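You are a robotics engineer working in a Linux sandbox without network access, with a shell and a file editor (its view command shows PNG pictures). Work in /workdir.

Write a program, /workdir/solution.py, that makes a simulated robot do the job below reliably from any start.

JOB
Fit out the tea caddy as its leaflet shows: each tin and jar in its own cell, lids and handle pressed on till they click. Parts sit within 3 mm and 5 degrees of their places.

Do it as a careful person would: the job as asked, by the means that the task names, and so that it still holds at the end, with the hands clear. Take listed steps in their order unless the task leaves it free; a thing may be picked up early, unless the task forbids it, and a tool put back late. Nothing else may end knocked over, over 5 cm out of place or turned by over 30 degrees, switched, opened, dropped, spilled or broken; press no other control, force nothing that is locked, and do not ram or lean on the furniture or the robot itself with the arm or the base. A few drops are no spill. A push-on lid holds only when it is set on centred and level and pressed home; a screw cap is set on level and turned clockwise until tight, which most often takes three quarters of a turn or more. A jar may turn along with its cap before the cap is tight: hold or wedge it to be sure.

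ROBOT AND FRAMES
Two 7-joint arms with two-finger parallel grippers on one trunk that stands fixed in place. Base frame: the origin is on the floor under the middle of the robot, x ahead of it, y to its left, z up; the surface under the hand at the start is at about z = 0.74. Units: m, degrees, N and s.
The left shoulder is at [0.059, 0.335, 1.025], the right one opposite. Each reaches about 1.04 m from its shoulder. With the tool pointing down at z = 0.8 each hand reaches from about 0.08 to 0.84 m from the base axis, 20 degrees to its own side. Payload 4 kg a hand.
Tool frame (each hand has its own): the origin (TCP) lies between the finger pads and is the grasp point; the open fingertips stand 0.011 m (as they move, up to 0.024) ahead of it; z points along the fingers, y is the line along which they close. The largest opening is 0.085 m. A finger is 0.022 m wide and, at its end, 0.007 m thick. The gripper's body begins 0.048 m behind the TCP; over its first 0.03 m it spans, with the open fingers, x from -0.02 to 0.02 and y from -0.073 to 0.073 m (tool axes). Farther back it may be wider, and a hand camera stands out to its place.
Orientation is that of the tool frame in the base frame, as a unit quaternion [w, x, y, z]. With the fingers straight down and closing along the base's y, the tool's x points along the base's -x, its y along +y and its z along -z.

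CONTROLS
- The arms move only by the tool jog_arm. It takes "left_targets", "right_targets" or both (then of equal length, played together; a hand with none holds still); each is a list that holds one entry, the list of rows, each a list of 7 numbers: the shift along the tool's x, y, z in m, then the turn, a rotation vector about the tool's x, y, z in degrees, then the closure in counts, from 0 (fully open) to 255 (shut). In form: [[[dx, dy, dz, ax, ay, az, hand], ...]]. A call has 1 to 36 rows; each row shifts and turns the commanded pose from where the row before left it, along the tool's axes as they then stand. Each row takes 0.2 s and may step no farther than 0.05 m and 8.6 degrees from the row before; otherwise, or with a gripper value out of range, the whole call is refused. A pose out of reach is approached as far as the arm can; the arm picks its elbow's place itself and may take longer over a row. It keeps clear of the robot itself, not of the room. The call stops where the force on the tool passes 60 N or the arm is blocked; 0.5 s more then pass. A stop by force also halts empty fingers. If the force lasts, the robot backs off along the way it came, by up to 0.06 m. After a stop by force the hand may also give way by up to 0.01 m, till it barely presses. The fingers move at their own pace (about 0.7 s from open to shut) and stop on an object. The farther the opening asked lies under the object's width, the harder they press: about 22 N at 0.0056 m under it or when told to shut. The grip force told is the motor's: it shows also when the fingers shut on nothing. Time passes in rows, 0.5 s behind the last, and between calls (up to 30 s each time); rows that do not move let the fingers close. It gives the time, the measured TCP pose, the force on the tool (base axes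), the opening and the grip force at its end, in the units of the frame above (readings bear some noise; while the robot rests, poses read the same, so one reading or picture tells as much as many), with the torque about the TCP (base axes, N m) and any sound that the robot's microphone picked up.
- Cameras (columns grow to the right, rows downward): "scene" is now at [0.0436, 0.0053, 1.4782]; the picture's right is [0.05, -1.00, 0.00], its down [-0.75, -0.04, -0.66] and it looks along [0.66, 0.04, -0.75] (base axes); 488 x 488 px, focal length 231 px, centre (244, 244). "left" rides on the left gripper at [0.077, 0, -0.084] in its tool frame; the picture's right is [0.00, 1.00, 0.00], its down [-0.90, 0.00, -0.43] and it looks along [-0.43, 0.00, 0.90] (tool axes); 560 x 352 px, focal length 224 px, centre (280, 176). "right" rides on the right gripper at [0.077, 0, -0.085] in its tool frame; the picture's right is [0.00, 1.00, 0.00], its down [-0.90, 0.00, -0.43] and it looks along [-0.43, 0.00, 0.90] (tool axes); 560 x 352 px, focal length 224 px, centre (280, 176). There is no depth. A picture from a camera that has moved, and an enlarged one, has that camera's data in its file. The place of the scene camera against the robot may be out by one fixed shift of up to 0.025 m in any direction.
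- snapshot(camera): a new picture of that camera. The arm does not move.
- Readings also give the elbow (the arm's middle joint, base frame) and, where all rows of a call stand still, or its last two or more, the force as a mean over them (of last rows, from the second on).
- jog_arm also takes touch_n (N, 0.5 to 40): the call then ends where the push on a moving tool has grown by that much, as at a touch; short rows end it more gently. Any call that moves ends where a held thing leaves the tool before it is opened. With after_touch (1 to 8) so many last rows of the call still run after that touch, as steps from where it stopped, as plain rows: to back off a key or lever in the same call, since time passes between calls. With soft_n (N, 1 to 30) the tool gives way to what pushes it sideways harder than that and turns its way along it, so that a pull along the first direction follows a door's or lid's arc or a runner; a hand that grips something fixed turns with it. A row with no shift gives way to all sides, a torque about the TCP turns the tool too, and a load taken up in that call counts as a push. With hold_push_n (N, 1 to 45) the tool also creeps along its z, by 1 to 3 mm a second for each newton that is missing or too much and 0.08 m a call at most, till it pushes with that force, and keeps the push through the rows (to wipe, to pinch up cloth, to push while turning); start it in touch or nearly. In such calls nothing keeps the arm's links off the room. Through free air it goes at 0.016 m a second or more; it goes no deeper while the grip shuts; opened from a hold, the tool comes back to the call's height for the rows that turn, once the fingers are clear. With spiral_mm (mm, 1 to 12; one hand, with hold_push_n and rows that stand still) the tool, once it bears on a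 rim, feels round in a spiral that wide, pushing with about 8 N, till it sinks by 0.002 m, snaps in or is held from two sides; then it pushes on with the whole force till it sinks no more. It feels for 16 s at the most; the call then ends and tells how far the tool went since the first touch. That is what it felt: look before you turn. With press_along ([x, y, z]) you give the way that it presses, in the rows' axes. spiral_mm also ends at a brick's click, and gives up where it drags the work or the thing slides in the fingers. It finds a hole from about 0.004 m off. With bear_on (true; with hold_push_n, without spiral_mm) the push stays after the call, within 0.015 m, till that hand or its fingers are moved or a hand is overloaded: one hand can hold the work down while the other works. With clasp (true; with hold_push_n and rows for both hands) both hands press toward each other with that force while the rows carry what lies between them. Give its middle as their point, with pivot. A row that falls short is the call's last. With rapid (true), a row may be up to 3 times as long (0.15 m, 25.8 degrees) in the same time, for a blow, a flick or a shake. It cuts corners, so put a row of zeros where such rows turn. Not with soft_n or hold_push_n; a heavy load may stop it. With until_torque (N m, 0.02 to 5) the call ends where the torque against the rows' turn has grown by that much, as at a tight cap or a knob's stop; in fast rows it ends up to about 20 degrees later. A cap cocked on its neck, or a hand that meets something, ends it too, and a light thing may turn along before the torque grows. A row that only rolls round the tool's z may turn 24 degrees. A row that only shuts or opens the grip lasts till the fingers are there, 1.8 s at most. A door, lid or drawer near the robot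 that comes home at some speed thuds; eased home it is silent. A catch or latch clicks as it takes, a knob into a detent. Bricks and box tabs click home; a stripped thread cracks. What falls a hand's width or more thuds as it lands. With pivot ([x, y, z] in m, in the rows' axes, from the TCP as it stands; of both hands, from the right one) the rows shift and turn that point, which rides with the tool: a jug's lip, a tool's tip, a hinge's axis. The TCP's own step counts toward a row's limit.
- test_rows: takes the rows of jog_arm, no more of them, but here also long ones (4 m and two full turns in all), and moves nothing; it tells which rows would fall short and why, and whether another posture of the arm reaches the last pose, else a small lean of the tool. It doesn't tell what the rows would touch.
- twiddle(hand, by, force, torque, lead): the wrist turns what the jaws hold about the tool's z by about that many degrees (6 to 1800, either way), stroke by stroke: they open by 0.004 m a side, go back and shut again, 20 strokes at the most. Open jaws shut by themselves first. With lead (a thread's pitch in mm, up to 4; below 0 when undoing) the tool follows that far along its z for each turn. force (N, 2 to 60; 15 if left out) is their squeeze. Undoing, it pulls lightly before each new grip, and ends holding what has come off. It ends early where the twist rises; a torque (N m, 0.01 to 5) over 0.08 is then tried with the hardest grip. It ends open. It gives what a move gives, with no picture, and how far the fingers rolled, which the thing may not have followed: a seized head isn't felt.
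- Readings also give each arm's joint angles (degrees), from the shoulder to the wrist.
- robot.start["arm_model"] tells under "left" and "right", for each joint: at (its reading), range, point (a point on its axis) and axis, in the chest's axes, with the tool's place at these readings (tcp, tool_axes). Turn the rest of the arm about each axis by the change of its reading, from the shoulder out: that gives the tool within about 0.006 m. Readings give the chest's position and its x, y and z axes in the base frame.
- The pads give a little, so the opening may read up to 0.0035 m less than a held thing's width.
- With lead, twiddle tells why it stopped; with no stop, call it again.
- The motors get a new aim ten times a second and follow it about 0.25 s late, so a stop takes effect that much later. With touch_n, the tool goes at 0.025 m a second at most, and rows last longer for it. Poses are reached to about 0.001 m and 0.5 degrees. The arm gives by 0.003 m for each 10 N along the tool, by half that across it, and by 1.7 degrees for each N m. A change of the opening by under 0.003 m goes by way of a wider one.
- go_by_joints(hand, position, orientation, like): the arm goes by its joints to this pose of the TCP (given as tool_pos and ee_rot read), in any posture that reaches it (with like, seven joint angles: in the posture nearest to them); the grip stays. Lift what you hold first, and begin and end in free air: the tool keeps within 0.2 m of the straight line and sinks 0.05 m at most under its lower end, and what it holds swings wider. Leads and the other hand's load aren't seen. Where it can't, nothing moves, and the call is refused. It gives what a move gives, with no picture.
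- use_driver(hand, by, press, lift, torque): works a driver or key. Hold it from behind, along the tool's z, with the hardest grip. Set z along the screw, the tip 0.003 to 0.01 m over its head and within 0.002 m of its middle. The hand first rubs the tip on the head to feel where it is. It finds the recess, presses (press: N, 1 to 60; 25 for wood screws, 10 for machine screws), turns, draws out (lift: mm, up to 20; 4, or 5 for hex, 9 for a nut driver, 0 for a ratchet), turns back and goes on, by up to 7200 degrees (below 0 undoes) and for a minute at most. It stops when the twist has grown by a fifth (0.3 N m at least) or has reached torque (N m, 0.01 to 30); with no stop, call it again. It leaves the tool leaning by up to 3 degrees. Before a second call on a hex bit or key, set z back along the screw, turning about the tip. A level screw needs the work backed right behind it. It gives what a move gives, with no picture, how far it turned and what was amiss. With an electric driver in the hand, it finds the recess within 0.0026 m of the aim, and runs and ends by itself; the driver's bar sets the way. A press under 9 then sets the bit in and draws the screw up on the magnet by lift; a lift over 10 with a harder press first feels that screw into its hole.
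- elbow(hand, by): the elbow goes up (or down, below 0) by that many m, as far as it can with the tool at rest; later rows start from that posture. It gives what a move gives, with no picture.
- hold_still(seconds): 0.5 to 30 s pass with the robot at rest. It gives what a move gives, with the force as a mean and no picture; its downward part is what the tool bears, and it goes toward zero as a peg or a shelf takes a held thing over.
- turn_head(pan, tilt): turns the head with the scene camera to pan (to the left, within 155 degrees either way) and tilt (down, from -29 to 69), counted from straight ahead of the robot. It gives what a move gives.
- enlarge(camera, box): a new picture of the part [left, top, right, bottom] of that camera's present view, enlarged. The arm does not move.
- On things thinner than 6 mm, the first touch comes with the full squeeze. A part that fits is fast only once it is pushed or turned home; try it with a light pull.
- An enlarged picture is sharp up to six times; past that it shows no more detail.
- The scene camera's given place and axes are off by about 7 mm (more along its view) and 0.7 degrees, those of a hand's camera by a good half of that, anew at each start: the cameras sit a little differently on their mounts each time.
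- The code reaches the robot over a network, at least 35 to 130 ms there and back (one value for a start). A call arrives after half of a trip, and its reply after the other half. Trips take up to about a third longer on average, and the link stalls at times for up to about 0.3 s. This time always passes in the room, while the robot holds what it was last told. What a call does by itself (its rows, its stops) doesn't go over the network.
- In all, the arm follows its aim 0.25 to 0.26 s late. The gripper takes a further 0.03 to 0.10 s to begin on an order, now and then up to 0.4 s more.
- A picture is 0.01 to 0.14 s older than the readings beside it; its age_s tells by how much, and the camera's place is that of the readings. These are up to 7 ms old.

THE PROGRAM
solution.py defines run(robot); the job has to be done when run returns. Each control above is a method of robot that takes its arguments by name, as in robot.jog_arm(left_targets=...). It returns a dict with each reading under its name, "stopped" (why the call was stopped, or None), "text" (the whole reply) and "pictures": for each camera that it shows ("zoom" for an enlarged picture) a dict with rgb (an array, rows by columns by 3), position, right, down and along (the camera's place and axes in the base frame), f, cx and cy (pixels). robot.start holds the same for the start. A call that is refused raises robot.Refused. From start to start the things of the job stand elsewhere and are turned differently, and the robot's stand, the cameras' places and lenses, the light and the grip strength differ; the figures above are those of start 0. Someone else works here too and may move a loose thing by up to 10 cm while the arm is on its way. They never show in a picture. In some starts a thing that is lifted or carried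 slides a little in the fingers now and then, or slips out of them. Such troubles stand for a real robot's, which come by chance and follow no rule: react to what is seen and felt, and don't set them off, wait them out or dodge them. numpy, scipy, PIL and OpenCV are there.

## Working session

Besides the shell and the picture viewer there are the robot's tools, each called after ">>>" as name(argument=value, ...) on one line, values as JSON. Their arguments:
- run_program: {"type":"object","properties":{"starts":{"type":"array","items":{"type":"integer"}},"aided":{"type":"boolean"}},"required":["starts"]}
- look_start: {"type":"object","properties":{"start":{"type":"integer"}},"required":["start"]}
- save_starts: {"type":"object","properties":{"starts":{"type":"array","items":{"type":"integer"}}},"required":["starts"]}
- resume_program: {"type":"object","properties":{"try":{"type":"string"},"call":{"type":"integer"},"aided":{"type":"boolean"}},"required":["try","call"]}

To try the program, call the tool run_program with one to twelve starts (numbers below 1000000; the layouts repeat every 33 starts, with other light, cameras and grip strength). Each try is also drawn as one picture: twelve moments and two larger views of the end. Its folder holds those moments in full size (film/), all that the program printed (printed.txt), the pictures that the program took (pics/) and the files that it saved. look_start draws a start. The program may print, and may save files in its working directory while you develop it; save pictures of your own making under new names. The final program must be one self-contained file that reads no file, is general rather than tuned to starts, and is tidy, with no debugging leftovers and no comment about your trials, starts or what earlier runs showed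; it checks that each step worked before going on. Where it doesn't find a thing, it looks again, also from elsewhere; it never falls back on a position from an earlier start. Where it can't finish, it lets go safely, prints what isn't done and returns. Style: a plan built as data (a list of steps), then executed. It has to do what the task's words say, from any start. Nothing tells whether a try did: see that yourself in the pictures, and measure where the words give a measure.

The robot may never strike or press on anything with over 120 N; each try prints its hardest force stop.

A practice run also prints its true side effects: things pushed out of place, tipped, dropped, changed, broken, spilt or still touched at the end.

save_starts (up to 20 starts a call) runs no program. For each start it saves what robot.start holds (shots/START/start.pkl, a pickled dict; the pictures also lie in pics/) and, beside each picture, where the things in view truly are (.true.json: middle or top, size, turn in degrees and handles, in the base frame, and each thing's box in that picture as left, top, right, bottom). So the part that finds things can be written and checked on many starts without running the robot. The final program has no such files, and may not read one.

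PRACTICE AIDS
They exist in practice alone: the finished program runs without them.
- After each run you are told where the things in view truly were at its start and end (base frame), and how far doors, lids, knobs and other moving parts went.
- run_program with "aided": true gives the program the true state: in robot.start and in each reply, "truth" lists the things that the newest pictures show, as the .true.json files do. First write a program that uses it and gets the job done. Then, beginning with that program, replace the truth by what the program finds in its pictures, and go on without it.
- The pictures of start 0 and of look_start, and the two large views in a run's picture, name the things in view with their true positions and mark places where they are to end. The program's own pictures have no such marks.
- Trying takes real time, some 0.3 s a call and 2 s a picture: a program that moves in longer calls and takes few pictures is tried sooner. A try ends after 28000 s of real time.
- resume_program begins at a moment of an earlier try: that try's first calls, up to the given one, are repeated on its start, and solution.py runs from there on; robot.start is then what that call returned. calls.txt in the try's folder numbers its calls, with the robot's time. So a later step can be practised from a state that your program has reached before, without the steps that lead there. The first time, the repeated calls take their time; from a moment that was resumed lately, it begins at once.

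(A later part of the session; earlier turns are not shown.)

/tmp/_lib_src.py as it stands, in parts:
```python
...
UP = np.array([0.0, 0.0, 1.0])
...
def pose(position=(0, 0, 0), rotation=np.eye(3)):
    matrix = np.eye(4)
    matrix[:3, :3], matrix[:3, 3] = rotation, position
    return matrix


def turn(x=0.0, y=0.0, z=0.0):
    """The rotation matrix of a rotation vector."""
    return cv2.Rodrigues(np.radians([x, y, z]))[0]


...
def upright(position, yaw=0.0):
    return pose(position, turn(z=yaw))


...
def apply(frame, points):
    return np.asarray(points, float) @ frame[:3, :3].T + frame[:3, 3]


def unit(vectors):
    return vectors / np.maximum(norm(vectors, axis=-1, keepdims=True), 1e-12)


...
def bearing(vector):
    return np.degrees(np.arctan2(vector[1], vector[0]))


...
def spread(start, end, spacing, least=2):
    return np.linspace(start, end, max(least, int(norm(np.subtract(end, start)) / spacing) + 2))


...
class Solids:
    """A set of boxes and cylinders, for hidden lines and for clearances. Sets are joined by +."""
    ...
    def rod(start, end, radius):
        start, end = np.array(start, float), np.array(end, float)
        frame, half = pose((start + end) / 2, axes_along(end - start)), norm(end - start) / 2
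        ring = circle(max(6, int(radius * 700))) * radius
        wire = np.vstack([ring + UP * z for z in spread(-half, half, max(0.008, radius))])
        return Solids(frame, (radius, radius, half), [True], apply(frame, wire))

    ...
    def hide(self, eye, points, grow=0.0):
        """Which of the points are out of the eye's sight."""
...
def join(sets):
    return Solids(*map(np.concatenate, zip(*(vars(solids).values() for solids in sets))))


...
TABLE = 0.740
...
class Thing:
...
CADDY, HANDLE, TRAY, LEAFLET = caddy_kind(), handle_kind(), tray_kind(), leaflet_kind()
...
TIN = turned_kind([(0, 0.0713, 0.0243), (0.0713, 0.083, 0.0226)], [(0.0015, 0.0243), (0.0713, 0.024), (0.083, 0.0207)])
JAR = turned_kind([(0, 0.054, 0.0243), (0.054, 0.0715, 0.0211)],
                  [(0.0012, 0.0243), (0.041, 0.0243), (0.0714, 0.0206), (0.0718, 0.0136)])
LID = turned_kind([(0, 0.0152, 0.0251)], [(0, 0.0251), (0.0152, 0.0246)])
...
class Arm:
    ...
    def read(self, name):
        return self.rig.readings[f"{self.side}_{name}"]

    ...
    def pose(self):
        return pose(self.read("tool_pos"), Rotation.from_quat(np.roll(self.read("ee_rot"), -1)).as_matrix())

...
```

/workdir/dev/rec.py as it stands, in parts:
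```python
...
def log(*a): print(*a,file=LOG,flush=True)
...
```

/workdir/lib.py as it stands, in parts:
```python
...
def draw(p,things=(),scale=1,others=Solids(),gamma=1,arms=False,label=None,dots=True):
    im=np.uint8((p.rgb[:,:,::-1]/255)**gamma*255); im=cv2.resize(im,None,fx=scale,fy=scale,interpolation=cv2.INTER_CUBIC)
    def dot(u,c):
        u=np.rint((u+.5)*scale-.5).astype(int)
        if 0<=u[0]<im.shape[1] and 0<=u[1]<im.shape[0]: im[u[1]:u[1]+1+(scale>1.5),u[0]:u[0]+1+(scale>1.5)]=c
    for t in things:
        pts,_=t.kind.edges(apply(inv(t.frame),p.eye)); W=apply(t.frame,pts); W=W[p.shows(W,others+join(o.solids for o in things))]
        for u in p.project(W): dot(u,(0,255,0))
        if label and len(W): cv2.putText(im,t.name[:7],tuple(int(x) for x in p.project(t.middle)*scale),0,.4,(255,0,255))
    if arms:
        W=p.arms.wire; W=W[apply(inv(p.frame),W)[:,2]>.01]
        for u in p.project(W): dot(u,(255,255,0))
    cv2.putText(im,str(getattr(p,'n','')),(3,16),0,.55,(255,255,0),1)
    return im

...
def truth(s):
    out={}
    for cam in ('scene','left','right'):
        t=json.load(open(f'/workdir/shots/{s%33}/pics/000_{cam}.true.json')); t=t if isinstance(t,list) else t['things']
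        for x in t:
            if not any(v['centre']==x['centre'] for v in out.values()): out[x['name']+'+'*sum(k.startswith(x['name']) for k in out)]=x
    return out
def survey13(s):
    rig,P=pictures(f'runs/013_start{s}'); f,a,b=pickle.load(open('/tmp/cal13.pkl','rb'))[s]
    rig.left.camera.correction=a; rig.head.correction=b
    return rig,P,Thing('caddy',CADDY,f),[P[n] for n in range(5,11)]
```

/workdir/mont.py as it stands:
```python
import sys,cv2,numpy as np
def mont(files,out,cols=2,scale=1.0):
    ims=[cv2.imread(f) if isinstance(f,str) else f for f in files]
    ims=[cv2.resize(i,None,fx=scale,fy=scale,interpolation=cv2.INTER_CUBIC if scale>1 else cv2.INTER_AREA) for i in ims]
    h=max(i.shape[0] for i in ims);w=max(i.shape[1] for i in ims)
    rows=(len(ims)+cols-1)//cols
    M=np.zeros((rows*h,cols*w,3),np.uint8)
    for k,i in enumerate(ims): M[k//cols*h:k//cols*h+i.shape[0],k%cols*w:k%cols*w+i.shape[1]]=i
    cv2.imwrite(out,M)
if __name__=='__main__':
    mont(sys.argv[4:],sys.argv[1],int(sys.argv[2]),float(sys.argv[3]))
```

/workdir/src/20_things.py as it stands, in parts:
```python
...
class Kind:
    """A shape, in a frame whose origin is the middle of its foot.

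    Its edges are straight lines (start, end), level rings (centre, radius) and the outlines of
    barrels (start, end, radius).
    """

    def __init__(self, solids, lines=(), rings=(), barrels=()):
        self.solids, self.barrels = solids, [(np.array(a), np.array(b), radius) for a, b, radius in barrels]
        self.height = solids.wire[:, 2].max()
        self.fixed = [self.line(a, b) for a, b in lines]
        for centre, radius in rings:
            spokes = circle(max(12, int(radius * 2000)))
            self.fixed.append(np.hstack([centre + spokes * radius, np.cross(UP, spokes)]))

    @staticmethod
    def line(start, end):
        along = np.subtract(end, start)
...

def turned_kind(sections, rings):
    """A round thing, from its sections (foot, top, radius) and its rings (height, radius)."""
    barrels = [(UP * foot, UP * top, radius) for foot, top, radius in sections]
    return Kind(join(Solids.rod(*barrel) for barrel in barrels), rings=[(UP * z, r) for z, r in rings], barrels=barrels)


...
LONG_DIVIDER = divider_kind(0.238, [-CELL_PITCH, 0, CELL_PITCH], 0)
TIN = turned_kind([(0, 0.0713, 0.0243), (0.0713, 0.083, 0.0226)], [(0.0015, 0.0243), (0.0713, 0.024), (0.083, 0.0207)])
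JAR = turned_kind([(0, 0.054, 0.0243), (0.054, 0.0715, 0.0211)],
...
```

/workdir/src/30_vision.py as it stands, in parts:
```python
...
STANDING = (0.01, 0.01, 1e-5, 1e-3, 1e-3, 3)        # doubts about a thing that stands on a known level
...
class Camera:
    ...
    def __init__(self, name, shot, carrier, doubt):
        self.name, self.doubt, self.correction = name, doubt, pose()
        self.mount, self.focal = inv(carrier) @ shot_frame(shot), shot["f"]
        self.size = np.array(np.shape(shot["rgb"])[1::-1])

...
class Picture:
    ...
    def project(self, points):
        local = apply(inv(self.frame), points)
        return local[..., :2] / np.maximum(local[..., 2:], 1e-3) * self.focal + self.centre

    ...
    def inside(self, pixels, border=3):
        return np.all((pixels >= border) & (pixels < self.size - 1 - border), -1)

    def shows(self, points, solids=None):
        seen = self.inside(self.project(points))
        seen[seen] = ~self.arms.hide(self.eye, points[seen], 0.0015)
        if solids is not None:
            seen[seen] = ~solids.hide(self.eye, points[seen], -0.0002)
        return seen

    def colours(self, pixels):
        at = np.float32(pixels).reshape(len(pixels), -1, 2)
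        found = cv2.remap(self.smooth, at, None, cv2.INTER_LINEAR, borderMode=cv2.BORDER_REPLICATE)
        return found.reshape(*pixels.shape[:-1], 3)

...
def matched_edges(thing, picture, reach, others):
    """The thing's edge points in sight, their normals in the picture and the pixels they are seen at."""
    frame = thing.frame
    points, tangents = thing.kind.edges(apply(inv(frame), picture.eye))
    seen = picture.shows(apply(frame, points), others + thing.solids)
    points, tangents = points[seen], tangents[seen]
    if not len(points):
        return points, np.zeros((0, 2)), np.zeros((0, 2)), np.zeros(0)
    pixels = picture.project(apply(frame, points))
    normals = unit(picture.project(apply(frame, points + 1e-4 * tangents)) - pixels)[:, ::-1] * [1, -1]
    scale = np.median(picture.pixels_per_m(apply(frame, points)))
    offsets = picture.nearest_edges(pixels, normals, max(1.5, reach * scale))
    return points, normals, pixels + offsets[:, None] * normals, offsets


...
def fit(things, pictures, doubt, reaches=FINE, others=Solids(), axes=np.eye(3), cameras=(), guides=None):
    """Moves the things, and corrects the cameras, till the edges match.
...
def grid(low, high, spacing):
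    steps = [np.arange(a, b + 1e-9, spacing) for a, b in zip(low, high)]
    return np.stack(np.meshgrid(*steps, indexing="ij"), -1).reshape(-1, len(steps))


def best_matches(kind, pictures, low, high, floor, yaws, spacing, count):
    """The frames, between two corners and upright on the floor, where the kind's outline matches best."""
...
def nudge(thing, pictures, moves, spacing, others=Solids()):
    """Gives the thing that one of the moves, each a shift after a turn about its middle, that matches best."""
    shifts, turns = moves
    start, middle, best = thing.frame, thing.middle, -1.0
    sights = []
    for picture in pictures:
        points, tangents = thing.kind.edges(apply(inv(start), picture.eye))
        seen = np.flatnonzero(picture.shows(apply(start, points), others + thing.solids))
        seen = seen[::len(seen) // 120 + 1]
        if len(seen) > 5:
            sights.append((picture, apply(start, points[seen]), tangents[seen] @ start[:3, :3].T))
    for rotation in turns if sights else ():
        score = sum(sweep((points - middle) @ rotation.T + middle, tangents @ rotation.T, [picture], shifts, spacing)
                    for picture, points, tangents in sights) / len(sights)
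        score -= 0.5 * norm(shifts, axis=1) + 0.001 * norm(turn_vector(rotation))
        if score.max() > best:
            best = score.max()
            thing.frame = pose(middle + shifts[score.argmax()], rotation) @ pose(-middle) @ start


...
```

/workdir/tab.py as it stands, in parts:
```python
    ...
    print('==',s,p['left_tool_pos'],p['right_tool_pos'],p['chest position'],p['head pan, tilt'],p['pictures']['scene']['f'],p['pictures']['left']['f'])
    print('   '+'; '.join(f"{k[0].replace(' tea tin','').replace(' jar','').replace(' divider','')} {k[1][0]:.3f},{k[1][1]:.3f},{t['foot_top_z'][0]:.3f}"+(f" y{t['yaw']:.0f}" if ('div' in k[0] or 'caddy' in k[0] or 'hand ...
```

View /workdir/v/a.png

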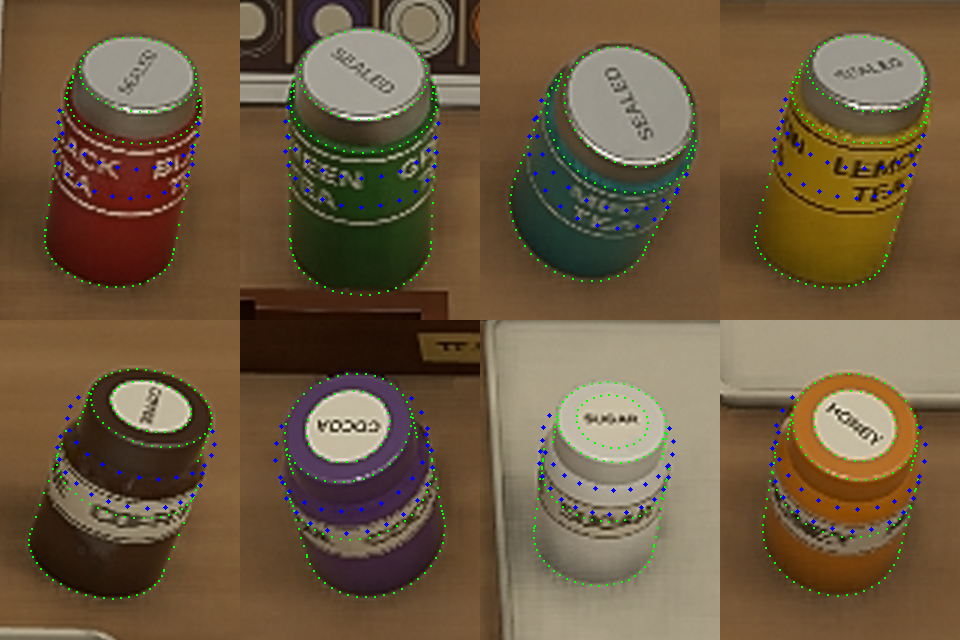

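```bash
cd /workdir && python - <<'E'
s=open('src/30_vision.py').read()
s=s.replace('''    def shows(self, points, solids=None):
        seen = self.inside(self.project(points))
        seen[seen] = ~self.arms.hide(self.eye, points[seen], 0.0015)
        if solids is not None:
            seen[seen] = ~solids.hide(self.eye, points[seen], -0.0002)
        return seen
''','''    def shows(self, points, others=Solids(), own=Solids()):
        """Which of the points, which lie on `own`, are in sight and clear of the outline of all else."""
        seen = self.inside(self.project(points))
        for solids, grow in ((own, -0.0002), (self.arms + others, 0.0015)):
            seen[seen] = ~solids.hide(self.eye, points[seen], grow)
        return seen
''')
s=s.replace("picture.shows(apply(frame, points), others + thing.solids)","picture.shows(apply(frame, points), others, thing.solids)")
s=s.replace("picture.shows(apply(start, points), others + thing.solids)","picture.shows(apply(start, points), others, thing.solids)")
s=s.replace("self.name, self.doubt, self.correction = name, doubt, pose()","self.name, self.doubt, self.correction, self.white = name, doubt, pose(), np.full(3, 160.0)")
s+='''

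def tones(thing, pictures, others):
    """The colours, as logarithms of their share of white, on the sides of a round thing."""
    found = [np.zeros((0, 3))]
    for picture in pictures:
        facing = bearing(apply(inv(thing.frame), picture.eye))
        spokes = np.array([turn(z=facing + angle)[:, 0] for angle in range(-50, 51, 10)])
        points = apply(thing.frame, np.vstack([level + spokes * radius for start, end, radius in thing.kind.barrels
                                               for level in spread(start, end, 0.004)[1:-1] if level[2] < 0.07]))
        points = points[picture.shows(points, others, thing.solids)]
        if len(points):
            found.append(np.log(picture.colours(picture.project(points)) / picture.camera.white + 0.05))
    return np.vstack(found)


def colour_miss(seen, colour):
    """How far the larger part of the tones seen is from a colour. Brightness counts less than hue."""
    if len(seen) < 8:
        return 0.5
    miss = seen - np.log(np.add(colour, 0.05))
    return np.percentile(norm(miss - 0.75 * miss.mean(1, keepdims=True), axis=1), 40)
'''
open('src/30_vision.py','w').write(s)
l=open('lib.py').read().replace("p.shows(W,others+join(o.solids for o in things))","p.shows(W,others+join([Solids()]+[o.solids for o in things if o is not t]),t.solids)"); open('lib.py','w').write(l)
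E
cat > t5.py <<'E'
from lib import *
R={}
for s in (1,3,4,7,9,13,16,20,22,26,29,30):
    rig,P,c,S=survey13(s); T=truth(s); Lp=[P[n] for n in (13,16,19,22)]
    tray=Thing('t',TRAY,best_matches(TRAY,S,[.45,-.4],[.8,0],TABLE,[-3,0,3],.008,1)[0]); fit([tray],S,STANDING,(.008,.005,.003))
    th=[Thing(k.strip('+'),JAR if 'jar' in k else LID if 'lid' in k else TIN,upright([*v['centre'][:2],v['foot_top_z'][0]])) for k,v in T.items() if 'jar' in k or 'tin' in k]
    pts=apply(tray.frame,grid((-.1,-.12,.005),(.1,.12,.005),.02))
    for cam,ps in ((rig.head,S),(rig.left.camera,Lp)):
        w=[p.colours(p.project(pts[p.shows(pts)])) for p in ps if p.shows(pts).any()]
        cam.white=np.median(np.vstack(w),0) if w else cam.white
        print(s,cam.name,cam.white.round(),end='  ')
        for t in th:
            o=join(x.solids for x in th+[c] if x is not t); u=replace(t); fit([u],ps,STANDING,others=o); v=tones(u,ps,o)
            if len(v)>30: R.setdefault((t.name,cam.name),[]).append(v)
    print()
ref={}
for (k,c),vs in sorted(R.items()):
    v=np.vstack(vs); m=np.median(v,0)
    for _ in range(5): d=v-m; d=norm(d-.75*d.mean(1,keepdims=True),axis=1); m=np.median(v[d<np.percentile(d,60)],0)
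    print(k,c,len(vs),(np.exp(m)-.05).round(2))
    if c=='scene': ref[k]=np.exp(m)-.05
for (k,c),vs in sorted(R.items()):
    M=np.array([[colour_miss(v,r) for r in ref.values()] for v in vs]); i=list(ref).index(k); own=M[:,i].copy(); M[:,i]=9
    print(k,c,'own med/max',np.median(own).round(2),own.max().round(2),'nearest other',M.min().round(2),list(ref)[M.min(0).argmin()],'margin',(M.min(1)-own).min().round(2))
E
python t5.py
```

```text
1 scene [154. 145. 128.]  1 left [135. 130. 114.]  
3 scene [173. 157. 134.]  3 left [181. 171. 155.]  
4 scene [152. 153. 138.]  4 left [134. 125.  79.]  
7 scene [166. 156. 132.]  7 left [148. 141. 120.]  
9 scene [186. 178. 154.]  9 left [142. 118.  67.]  
13 scene [172. 167. 141.]  13 left [161. 150. 115.]  
16 scene [169. 164. 136.]  16 left [192. 173. 140.]  
20 scene [147. 144. 128.]  20 left [127. 124. 110.]  
22 scene [154. 154. 137.]  22 left [162. 160. 137.]  
26 scene [185. 171. 145.]  26 left [162. 148. 126.]  
29 scene [142. 137. 123.]  29 left [130. 125. 105.]  
30 scene [164. 164. 150.]  30 left [213. 201. 180.]  
black tea tin scene 12 [0.58 0.25 0.22]
cocoa jar left 5 [0.35 0.24 0.35]
cocoa jar scene 12 [0.38 0.27 0.45]
coffee jar scene 12 [0.34 0.27 0.24]
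green tea tin left 5 [0.2  0.31 0.14]
green tea tin scene 12 [0.28 0.44 0.26]
honey jar left 2 [0.64 0.47 0.32]
honey jar scene 12 [0.78 0.5  0.24]
lemon tea tin left 2 [0.54 0.43 0.07]
lemon tea tin scene 12 [0.74 0.61 0.21]
mint tea tin left 2 [0.2  0.48 0.52]
mint tea tin scene 12 [0.23 0.5  0.53]
sugar jar left 6 [0.65 0.61 0.58]
sugar jar scene 12 [0.88 0.87 0.88]
tin lid left 16 [0.45 0.29 0.07]
tin lid scene 36 [0.46 0.29 0.06]
black tea tin scene own med/max 0.29 0.35 nearest other 0.33 coffee jar margin 0.13
cocoa jar left own med/max 0.24 0.52 nearest other 0.22 coffee jar margin -0.09
cocoa jar scene own med/max 0.1 0.16 nearest other 0.31 coffee jar margin 0.15
coffee jar scene own med/max 0.27 0.34 nearest other 0.35 black tea tin margin 0.04
green tea tin left own med/max 0.22 0.29 nearest other 0.36 coffee jar margin 0.08
green tea tin scene own med/max 0.16 0.24 nearest other 0.28 coffee jar margin 0.05
honey jar left own med/max 0.27 0.29 nearest other 0.31 coffee jar margin 0.06
honey jar scene own med/max 0.25 0.5 nearest other 0.2 lemon tea tin margin -0.28
lemon tea tin left own med/max 0.4 0.44 nearest other 0.24 tin lid margin -0.12
lemon tea tin scene own med/max 0.18 0.48 nearest other 0.21 honey jar margin -0.16
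mint tea tin left own med/max 0.13 0.14 nearest other 0.51 green tea tin margin 0.37
mint tea tin scene own med/max 0.12 0.31 nearest other 0.33 green tea tin margin 0.02
sugar jar left own med/max 0.16 0.25 nearest other 0.19 coffee jar margin -0.06
sugar jar scene own med/max 0.05 0.18 nearest other 0.28 coffee jar margin 0.1
tin lid left own med/max 0.33 0.96 nearest other 0.12 lemon tea tin margin -0.64
tin lid scene own med/max 0.1 0.55 nearest other 0.11 lemon tea tin margin -0.39
```

```bash
cd /workdir && cat > t6.py <<'E'
from lib import *
rig,P,c,S=survey13(7); T=truth(7); rig.head.white=np.array([166,156,132.]); ims=[]
for k in ('black tea tin','honey jar','coffee jar','lemon tea tin'):
    v=T[k]; t=Thing(k,JAR if 'jar' in k else TIN,upright([*v['centre'][:2],v['foot_top_z'][0]]))
    p=max(S,key=lambda p:p.inside(p.project(t.middle),40)); fit([t],[p],STANDING)
    x=(np.exp(tones(t,[p],Solids()))-.05)*rig.head.white; print(k,len(x)); x=x[:len(x)//11*11].reshape(-1,11,3)
    ims.append(cv2.resize(np.uint8(x[::-1,:,::-1]),None,fx=20,fy=20,interpolation=0))
mont(ims,'v/a.png',4,1)
E
python t6.py
```

```text
black tea tin 187
honey jar 187
coffee jar 187
lemon tea tin 187
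```

View /workdir/v/a.png

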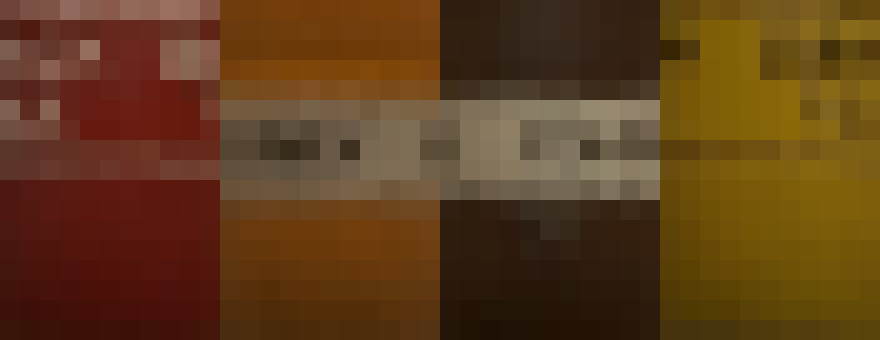

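```bash
cd /workdir && python - <<'E'
s=open('src/30_vision.py').read()
a=s.index('def tones')
s=s[:a]+'''def side_colours(thing, pictures, others):
    """The colours, as shares of white, on those sides of a round thing that face the cameras."""
    found = [np.zeros((0, 3))]
    for picture in pictures:
        facing = bearing(apply(inv(thing.frame), picture.eye))
        spokes = np.array([turn(z=facing + angle)[:, 0] for angle in range(-50, 51, 10)])
        points = apply(thing.frame, np.vstack([level + spokes * radius for start, end, radius in thing.kind.barrels
                                               for level in spread(start, end, 0.004)[1:-1] if level[2] < 0.07]))
        points = points[picture.shows(points, others, thing.solids)]
        if len(points):
            found.append(picture.colours(picture.project(points)) / picture.camera.white)
    return np.vstack(found)


def colour_miss(seen, colour):
    """How far the bulk of the colours seen is from that one. Brightness counts less than hue."""
    if len(seen) < 8:
        return 0.25
    brighter = np.log((norm(seen, axis=1) + 0.02) / (norm(colour) + 0.02))
    return np.percentile(np.hypot(norm(unit(seen + 0.02) - unit(np.add(colour, 0.02)), axis=1), 0.12 * brighter), 35)
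'''
open('src/30_vision.py','w').write(s)
t=open('t5.py').read().replace('tones(','side_colours(')
a=t.index("    v=np.vstack(vs)"); b=t.index("for (k,c),vs in sorted(R.items()):\n    M=")
t=t[:a]+'''    v=np.vstack(vs); m=min(v[::len(v)//150+1],key=lambda m:np.mean([colour_miss(x,m)**2 for x in vs])); print(k,c,len(vs),m.round(2))
    if c=='scene': ref[k]=m
'''+t[b:]
t=t.replace("        print(s,cam.name,cam.white.round(),end='  ')\n","").replace("    print()\n","")
t=t.replace("if w else cam.white","if w and cam is rig.head else rig.head.white")
t=t.replace("M[:,i]=9","M[:,[j for j,n in enumerate(ref) if n[-3:]!=k[-3:] or n==k]]=9")
open('t5.py','w').write(t)
E
python t5.py
```

```text
black tea tin scene 12 [0.49 0.17 0.14]
cocoa jar left 5 [0.31 0.22 0.34]
cocoa jar scene 12 [0.37 0.27 0.44]
coffee jar scene 12 [0.44 0.39 0.35]
green tea tin left 5 [0.22 0.33 0.17]
green tea tin scene 12 [0.24 0.38 0.21]
honey jar left 2 [0.6  0.41 0.26]
honey jar scene 12 [0.72 0.45 0.17]
lemon tea tin left 2 [0.57 0.46 0.13]
lemon tea tin scene 12 [0.71 0.57 0.16]
mint tea tin left 2 [0.2  0.45 0.48]
mint tea tin scene 12 [0.2  0.45 0.48]
sugar jar left 6 [0.63 0.59 0.57]
sugar jar scene 12 [0.81 0.8  0.8 ]
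tin lid left 16 [0.53 0.39 0.13]
tin lid scene 36 [0.55 0.36 0.11]
black tea tin scene own med/max 0.09 0.12 nearest other 0.27 lemon tea tin margin 0.17
cocoa jar left own med/max 0.1 0.15 nearest other 0.09 coffee jar margin -0.05
cocoa jar scene own med/max 0.04 0.08 nearest other 0.09 sugar jar margin 0.04
coffee jar scene own med/max 0.1 0.12 nearest other 0.12 sugar jar margin 0.05
green tea tin left own med/max 0.08 0.13 nearest other 0.27 mint tea tin margin 0.19
green tea tin scene own med/max 0.07 0.1 nearest other 0.29 mint tea tin margin 0.2
honey jar left own med/max 0.12 0.14 nearest other 0.14 coffee jar margin 0.01
honey jar scene own med/max 0.09 0.1 nearest other 0.11 coffee jar margin 0.02
lemon tea tin left own med/max 0.08 0.08 nearest other 0.3 green tea tin margin 0.22
lemon tea tin scene own med/max 0.06 0.08 nearest other 0.31 black tea tin margin 0.23
mint tea tin left own med/max 0.04 0.04 nearest other 0.27 green tea tin margin 0.23
mint tea tin scene own med/max 0.04 0.12 nearest other 0.22 green tea tin margin 0.1
sugar jar left own med/max 0.06 0.1 nearest other 0.03 coffee jar margin -0.06
sugar jar scene own med/max 0.02 0.05 nearest other 0.05 coffee jar margin 0.0
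tin lid left own med/max 0.09 0.23 nearest other 9.0 black tea tin margin 8.77
tin lid scene own med/max 0.07 0.12 nearest other 9.0 black tea tin margin 8.88
```

```bash
cd /workdir && python - <<'E'
s=open('src/30_vision.py').read()
s=s.replace('''        points = apply(thing.frame, np.vstack([level + spokes * radius for start, end, radius in thing.kind.barrels
                                               for level in spread(start, end, 0.004)[1:-1] if level[2] < 0.07]))
''','''        points = apply(thing.frame, np.vstack([UP * z + spokes * radius for z, radius in thing.kind.bands]))
''')
open('src/30_vision.py','w').write(s)
s=open('src/20_things.py').read()
s=s.replace('''    barrels (start, end, radius).
    """

    def __init__(self, solids, lines=(), rings=(), barrels=()):
        self.solids, self.barrels = solids, [(np.array(a), np.array(b), radius) for a, b, radius in barrels]
''','''    barrels (start, end, radius). Its colour shows in the bands (height, radius).
    """

    def __init__(self, solids, lines=(), rings=(), barrels=(), bands=()):
        self.solids, self.bands = solids, bands
        self.barrels = [(np.array(start), np.array(end), radius) for start, end, radius in barrels]
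''')
s=s.replace('''def turned_kind(sections, rings):
    """A round thing, from its sections (foot, top, radius) and its rings (height, radius)."""
    barrels = [(UP * foot, UP * top, radius) for foot, top, radius in sections]
    return Kind(join(Solids.rod(*barrel) for barrel in barrels), rings=[(UP * z, r) for z, r in rings], barrels=barrels)
''','''def turned_kind(sections, rings, plain):
    """A round thing, from its sections (foot, top, radius), its rings (height, radius) and its plain heights."""
    barrels = [(UP * foot, UP * top, radius) for foot, top, radius in sections]
    bands = [(z, radius) for z in plain for foot, top, radius in sections if foot < z < top]
    return Kind(join(Solids.rod(*barrel) for barrel in barrels), (), [(UP * z, r) for z, r in rings], barrels, bands)
''')
a=s.index('TIN = turned')
s=s[:a]+'''TIN = turned_kind([(0, 0.0713, 0.0243), (0.0713, 0.083, 0.0226)], [(0.0015, 0.0243), (0.0713, 0.024), (0.083, 0.0207)],
                  (0.01, 0.016, 0.022, 0.028, 0.034, 0.047, 0.053, 0.059))
JAR = turned_kind([(0, 0.054, 0.0243), (0.054, 0.0715, 0.0211)],
                  [(0.0012, 0.0243), (0.041, 0.0243), (0.0714, 0.0206), (0.0718, 0.0136)],
                  (0.01, 0.015, 0.02, 0.058, 0.062, 0.066))
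LID = turned_kind([(0, 0.0152, 0.0251)], [(0, 0.0251), (0.0152, 0.0246)], (0.005, 0.008, 0.011, 0.014))
'''
open('src/20_things.py','w').write(s)
E
python t5.py
```

```text
black tea tin scene 12 [0.59 0.2  0.15]
cocoa jar left 5 [0.31 0.22 0.35]
cocoa jar scene 12 [0.37 0.25 0.43]
coffee jar scene 12 [0.32 0.24 0.18]
green tea tin left 5 [0.22 0.32 0.17]
green tea tin scene 12 [0.23 0.36 0.2 ]
honey jar left 2 [0.54 0.36 0.2 ]
honey jar scene 12 [0.79 0.49 0.18]
lemon tea tin left 2 [0.57 0.44 0.13]
lemon tea tin scene 12 [0.69 0.54 0.14]
mint tea tin left 2 [0.18 0.43 0.46]
mint tea tin scene 12 [0.22 0.49 0.51]
sugar jar left 6 [0.64 0.61 0.59]
sugar jar scene 12 [0.79 0.78 0.8 ]
tin lid left 17 [0.59 0.43 0.17]
tin lid scene 36 [0.54 0.37 0.12]
black tea tin scene own med/max 0.06 0.14 nearest other 0.28 lemon tea tin margin 0.17
cocoa jar left own med/max 0.06 0.09 nearest other 0.16 coffee jar margin 0.07
cocoa jar scene own med/max 0.03 0.05 nearest other 0.16 sugar jar margin 0.11
coffee jar scene own med/max 0.07 0.11 nearest other 0.15 sugar jar margin 0.06
green tea tin left own med/max 0.08 0.12 nearest other 0.26 mint tea tin margin 0.19
green tea tin scene own med/max 0.07 0.09 nearest other 0.27 mint tea tin margin 0.19
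honey jar left own med/max 0.1 0.11 nearest other 0.12 coffee jar margin 0.02
honey jar scene own med/max 0.05 0.07 nearest other 0.18 coffee jar margin 0.12
lemon tea tin left own med/max 0.08 0.09 nearest other 0.31 green tea tin margin 0.23
lemon tea tin scene own med/max 0.06 0.09 nearest other 0.32 green tea tin margin 0.23
mint tea tin left own med/max 0.04 0.04 nearest other 0.29 green tea tin margin 0.26
mint tea tin scene own med/max 0.04 0.1 nearest other 0.22 green tea tin margin 0.13
sugar jar left own med/max 0.04 0.1 nearest other 0.11 coffee jar margin 0.01
sugar jar scene own med/max 0.02 0.05 nearest other 0.19 coffee jar margin 0.14
tin lid left own med/max 0.08 0.18 nearest other 9.0 black tea tin margin 8.82
tin lid scene own med/max 0.08 0.11 nearest other 9.0 black tea tin margin 8.89
```

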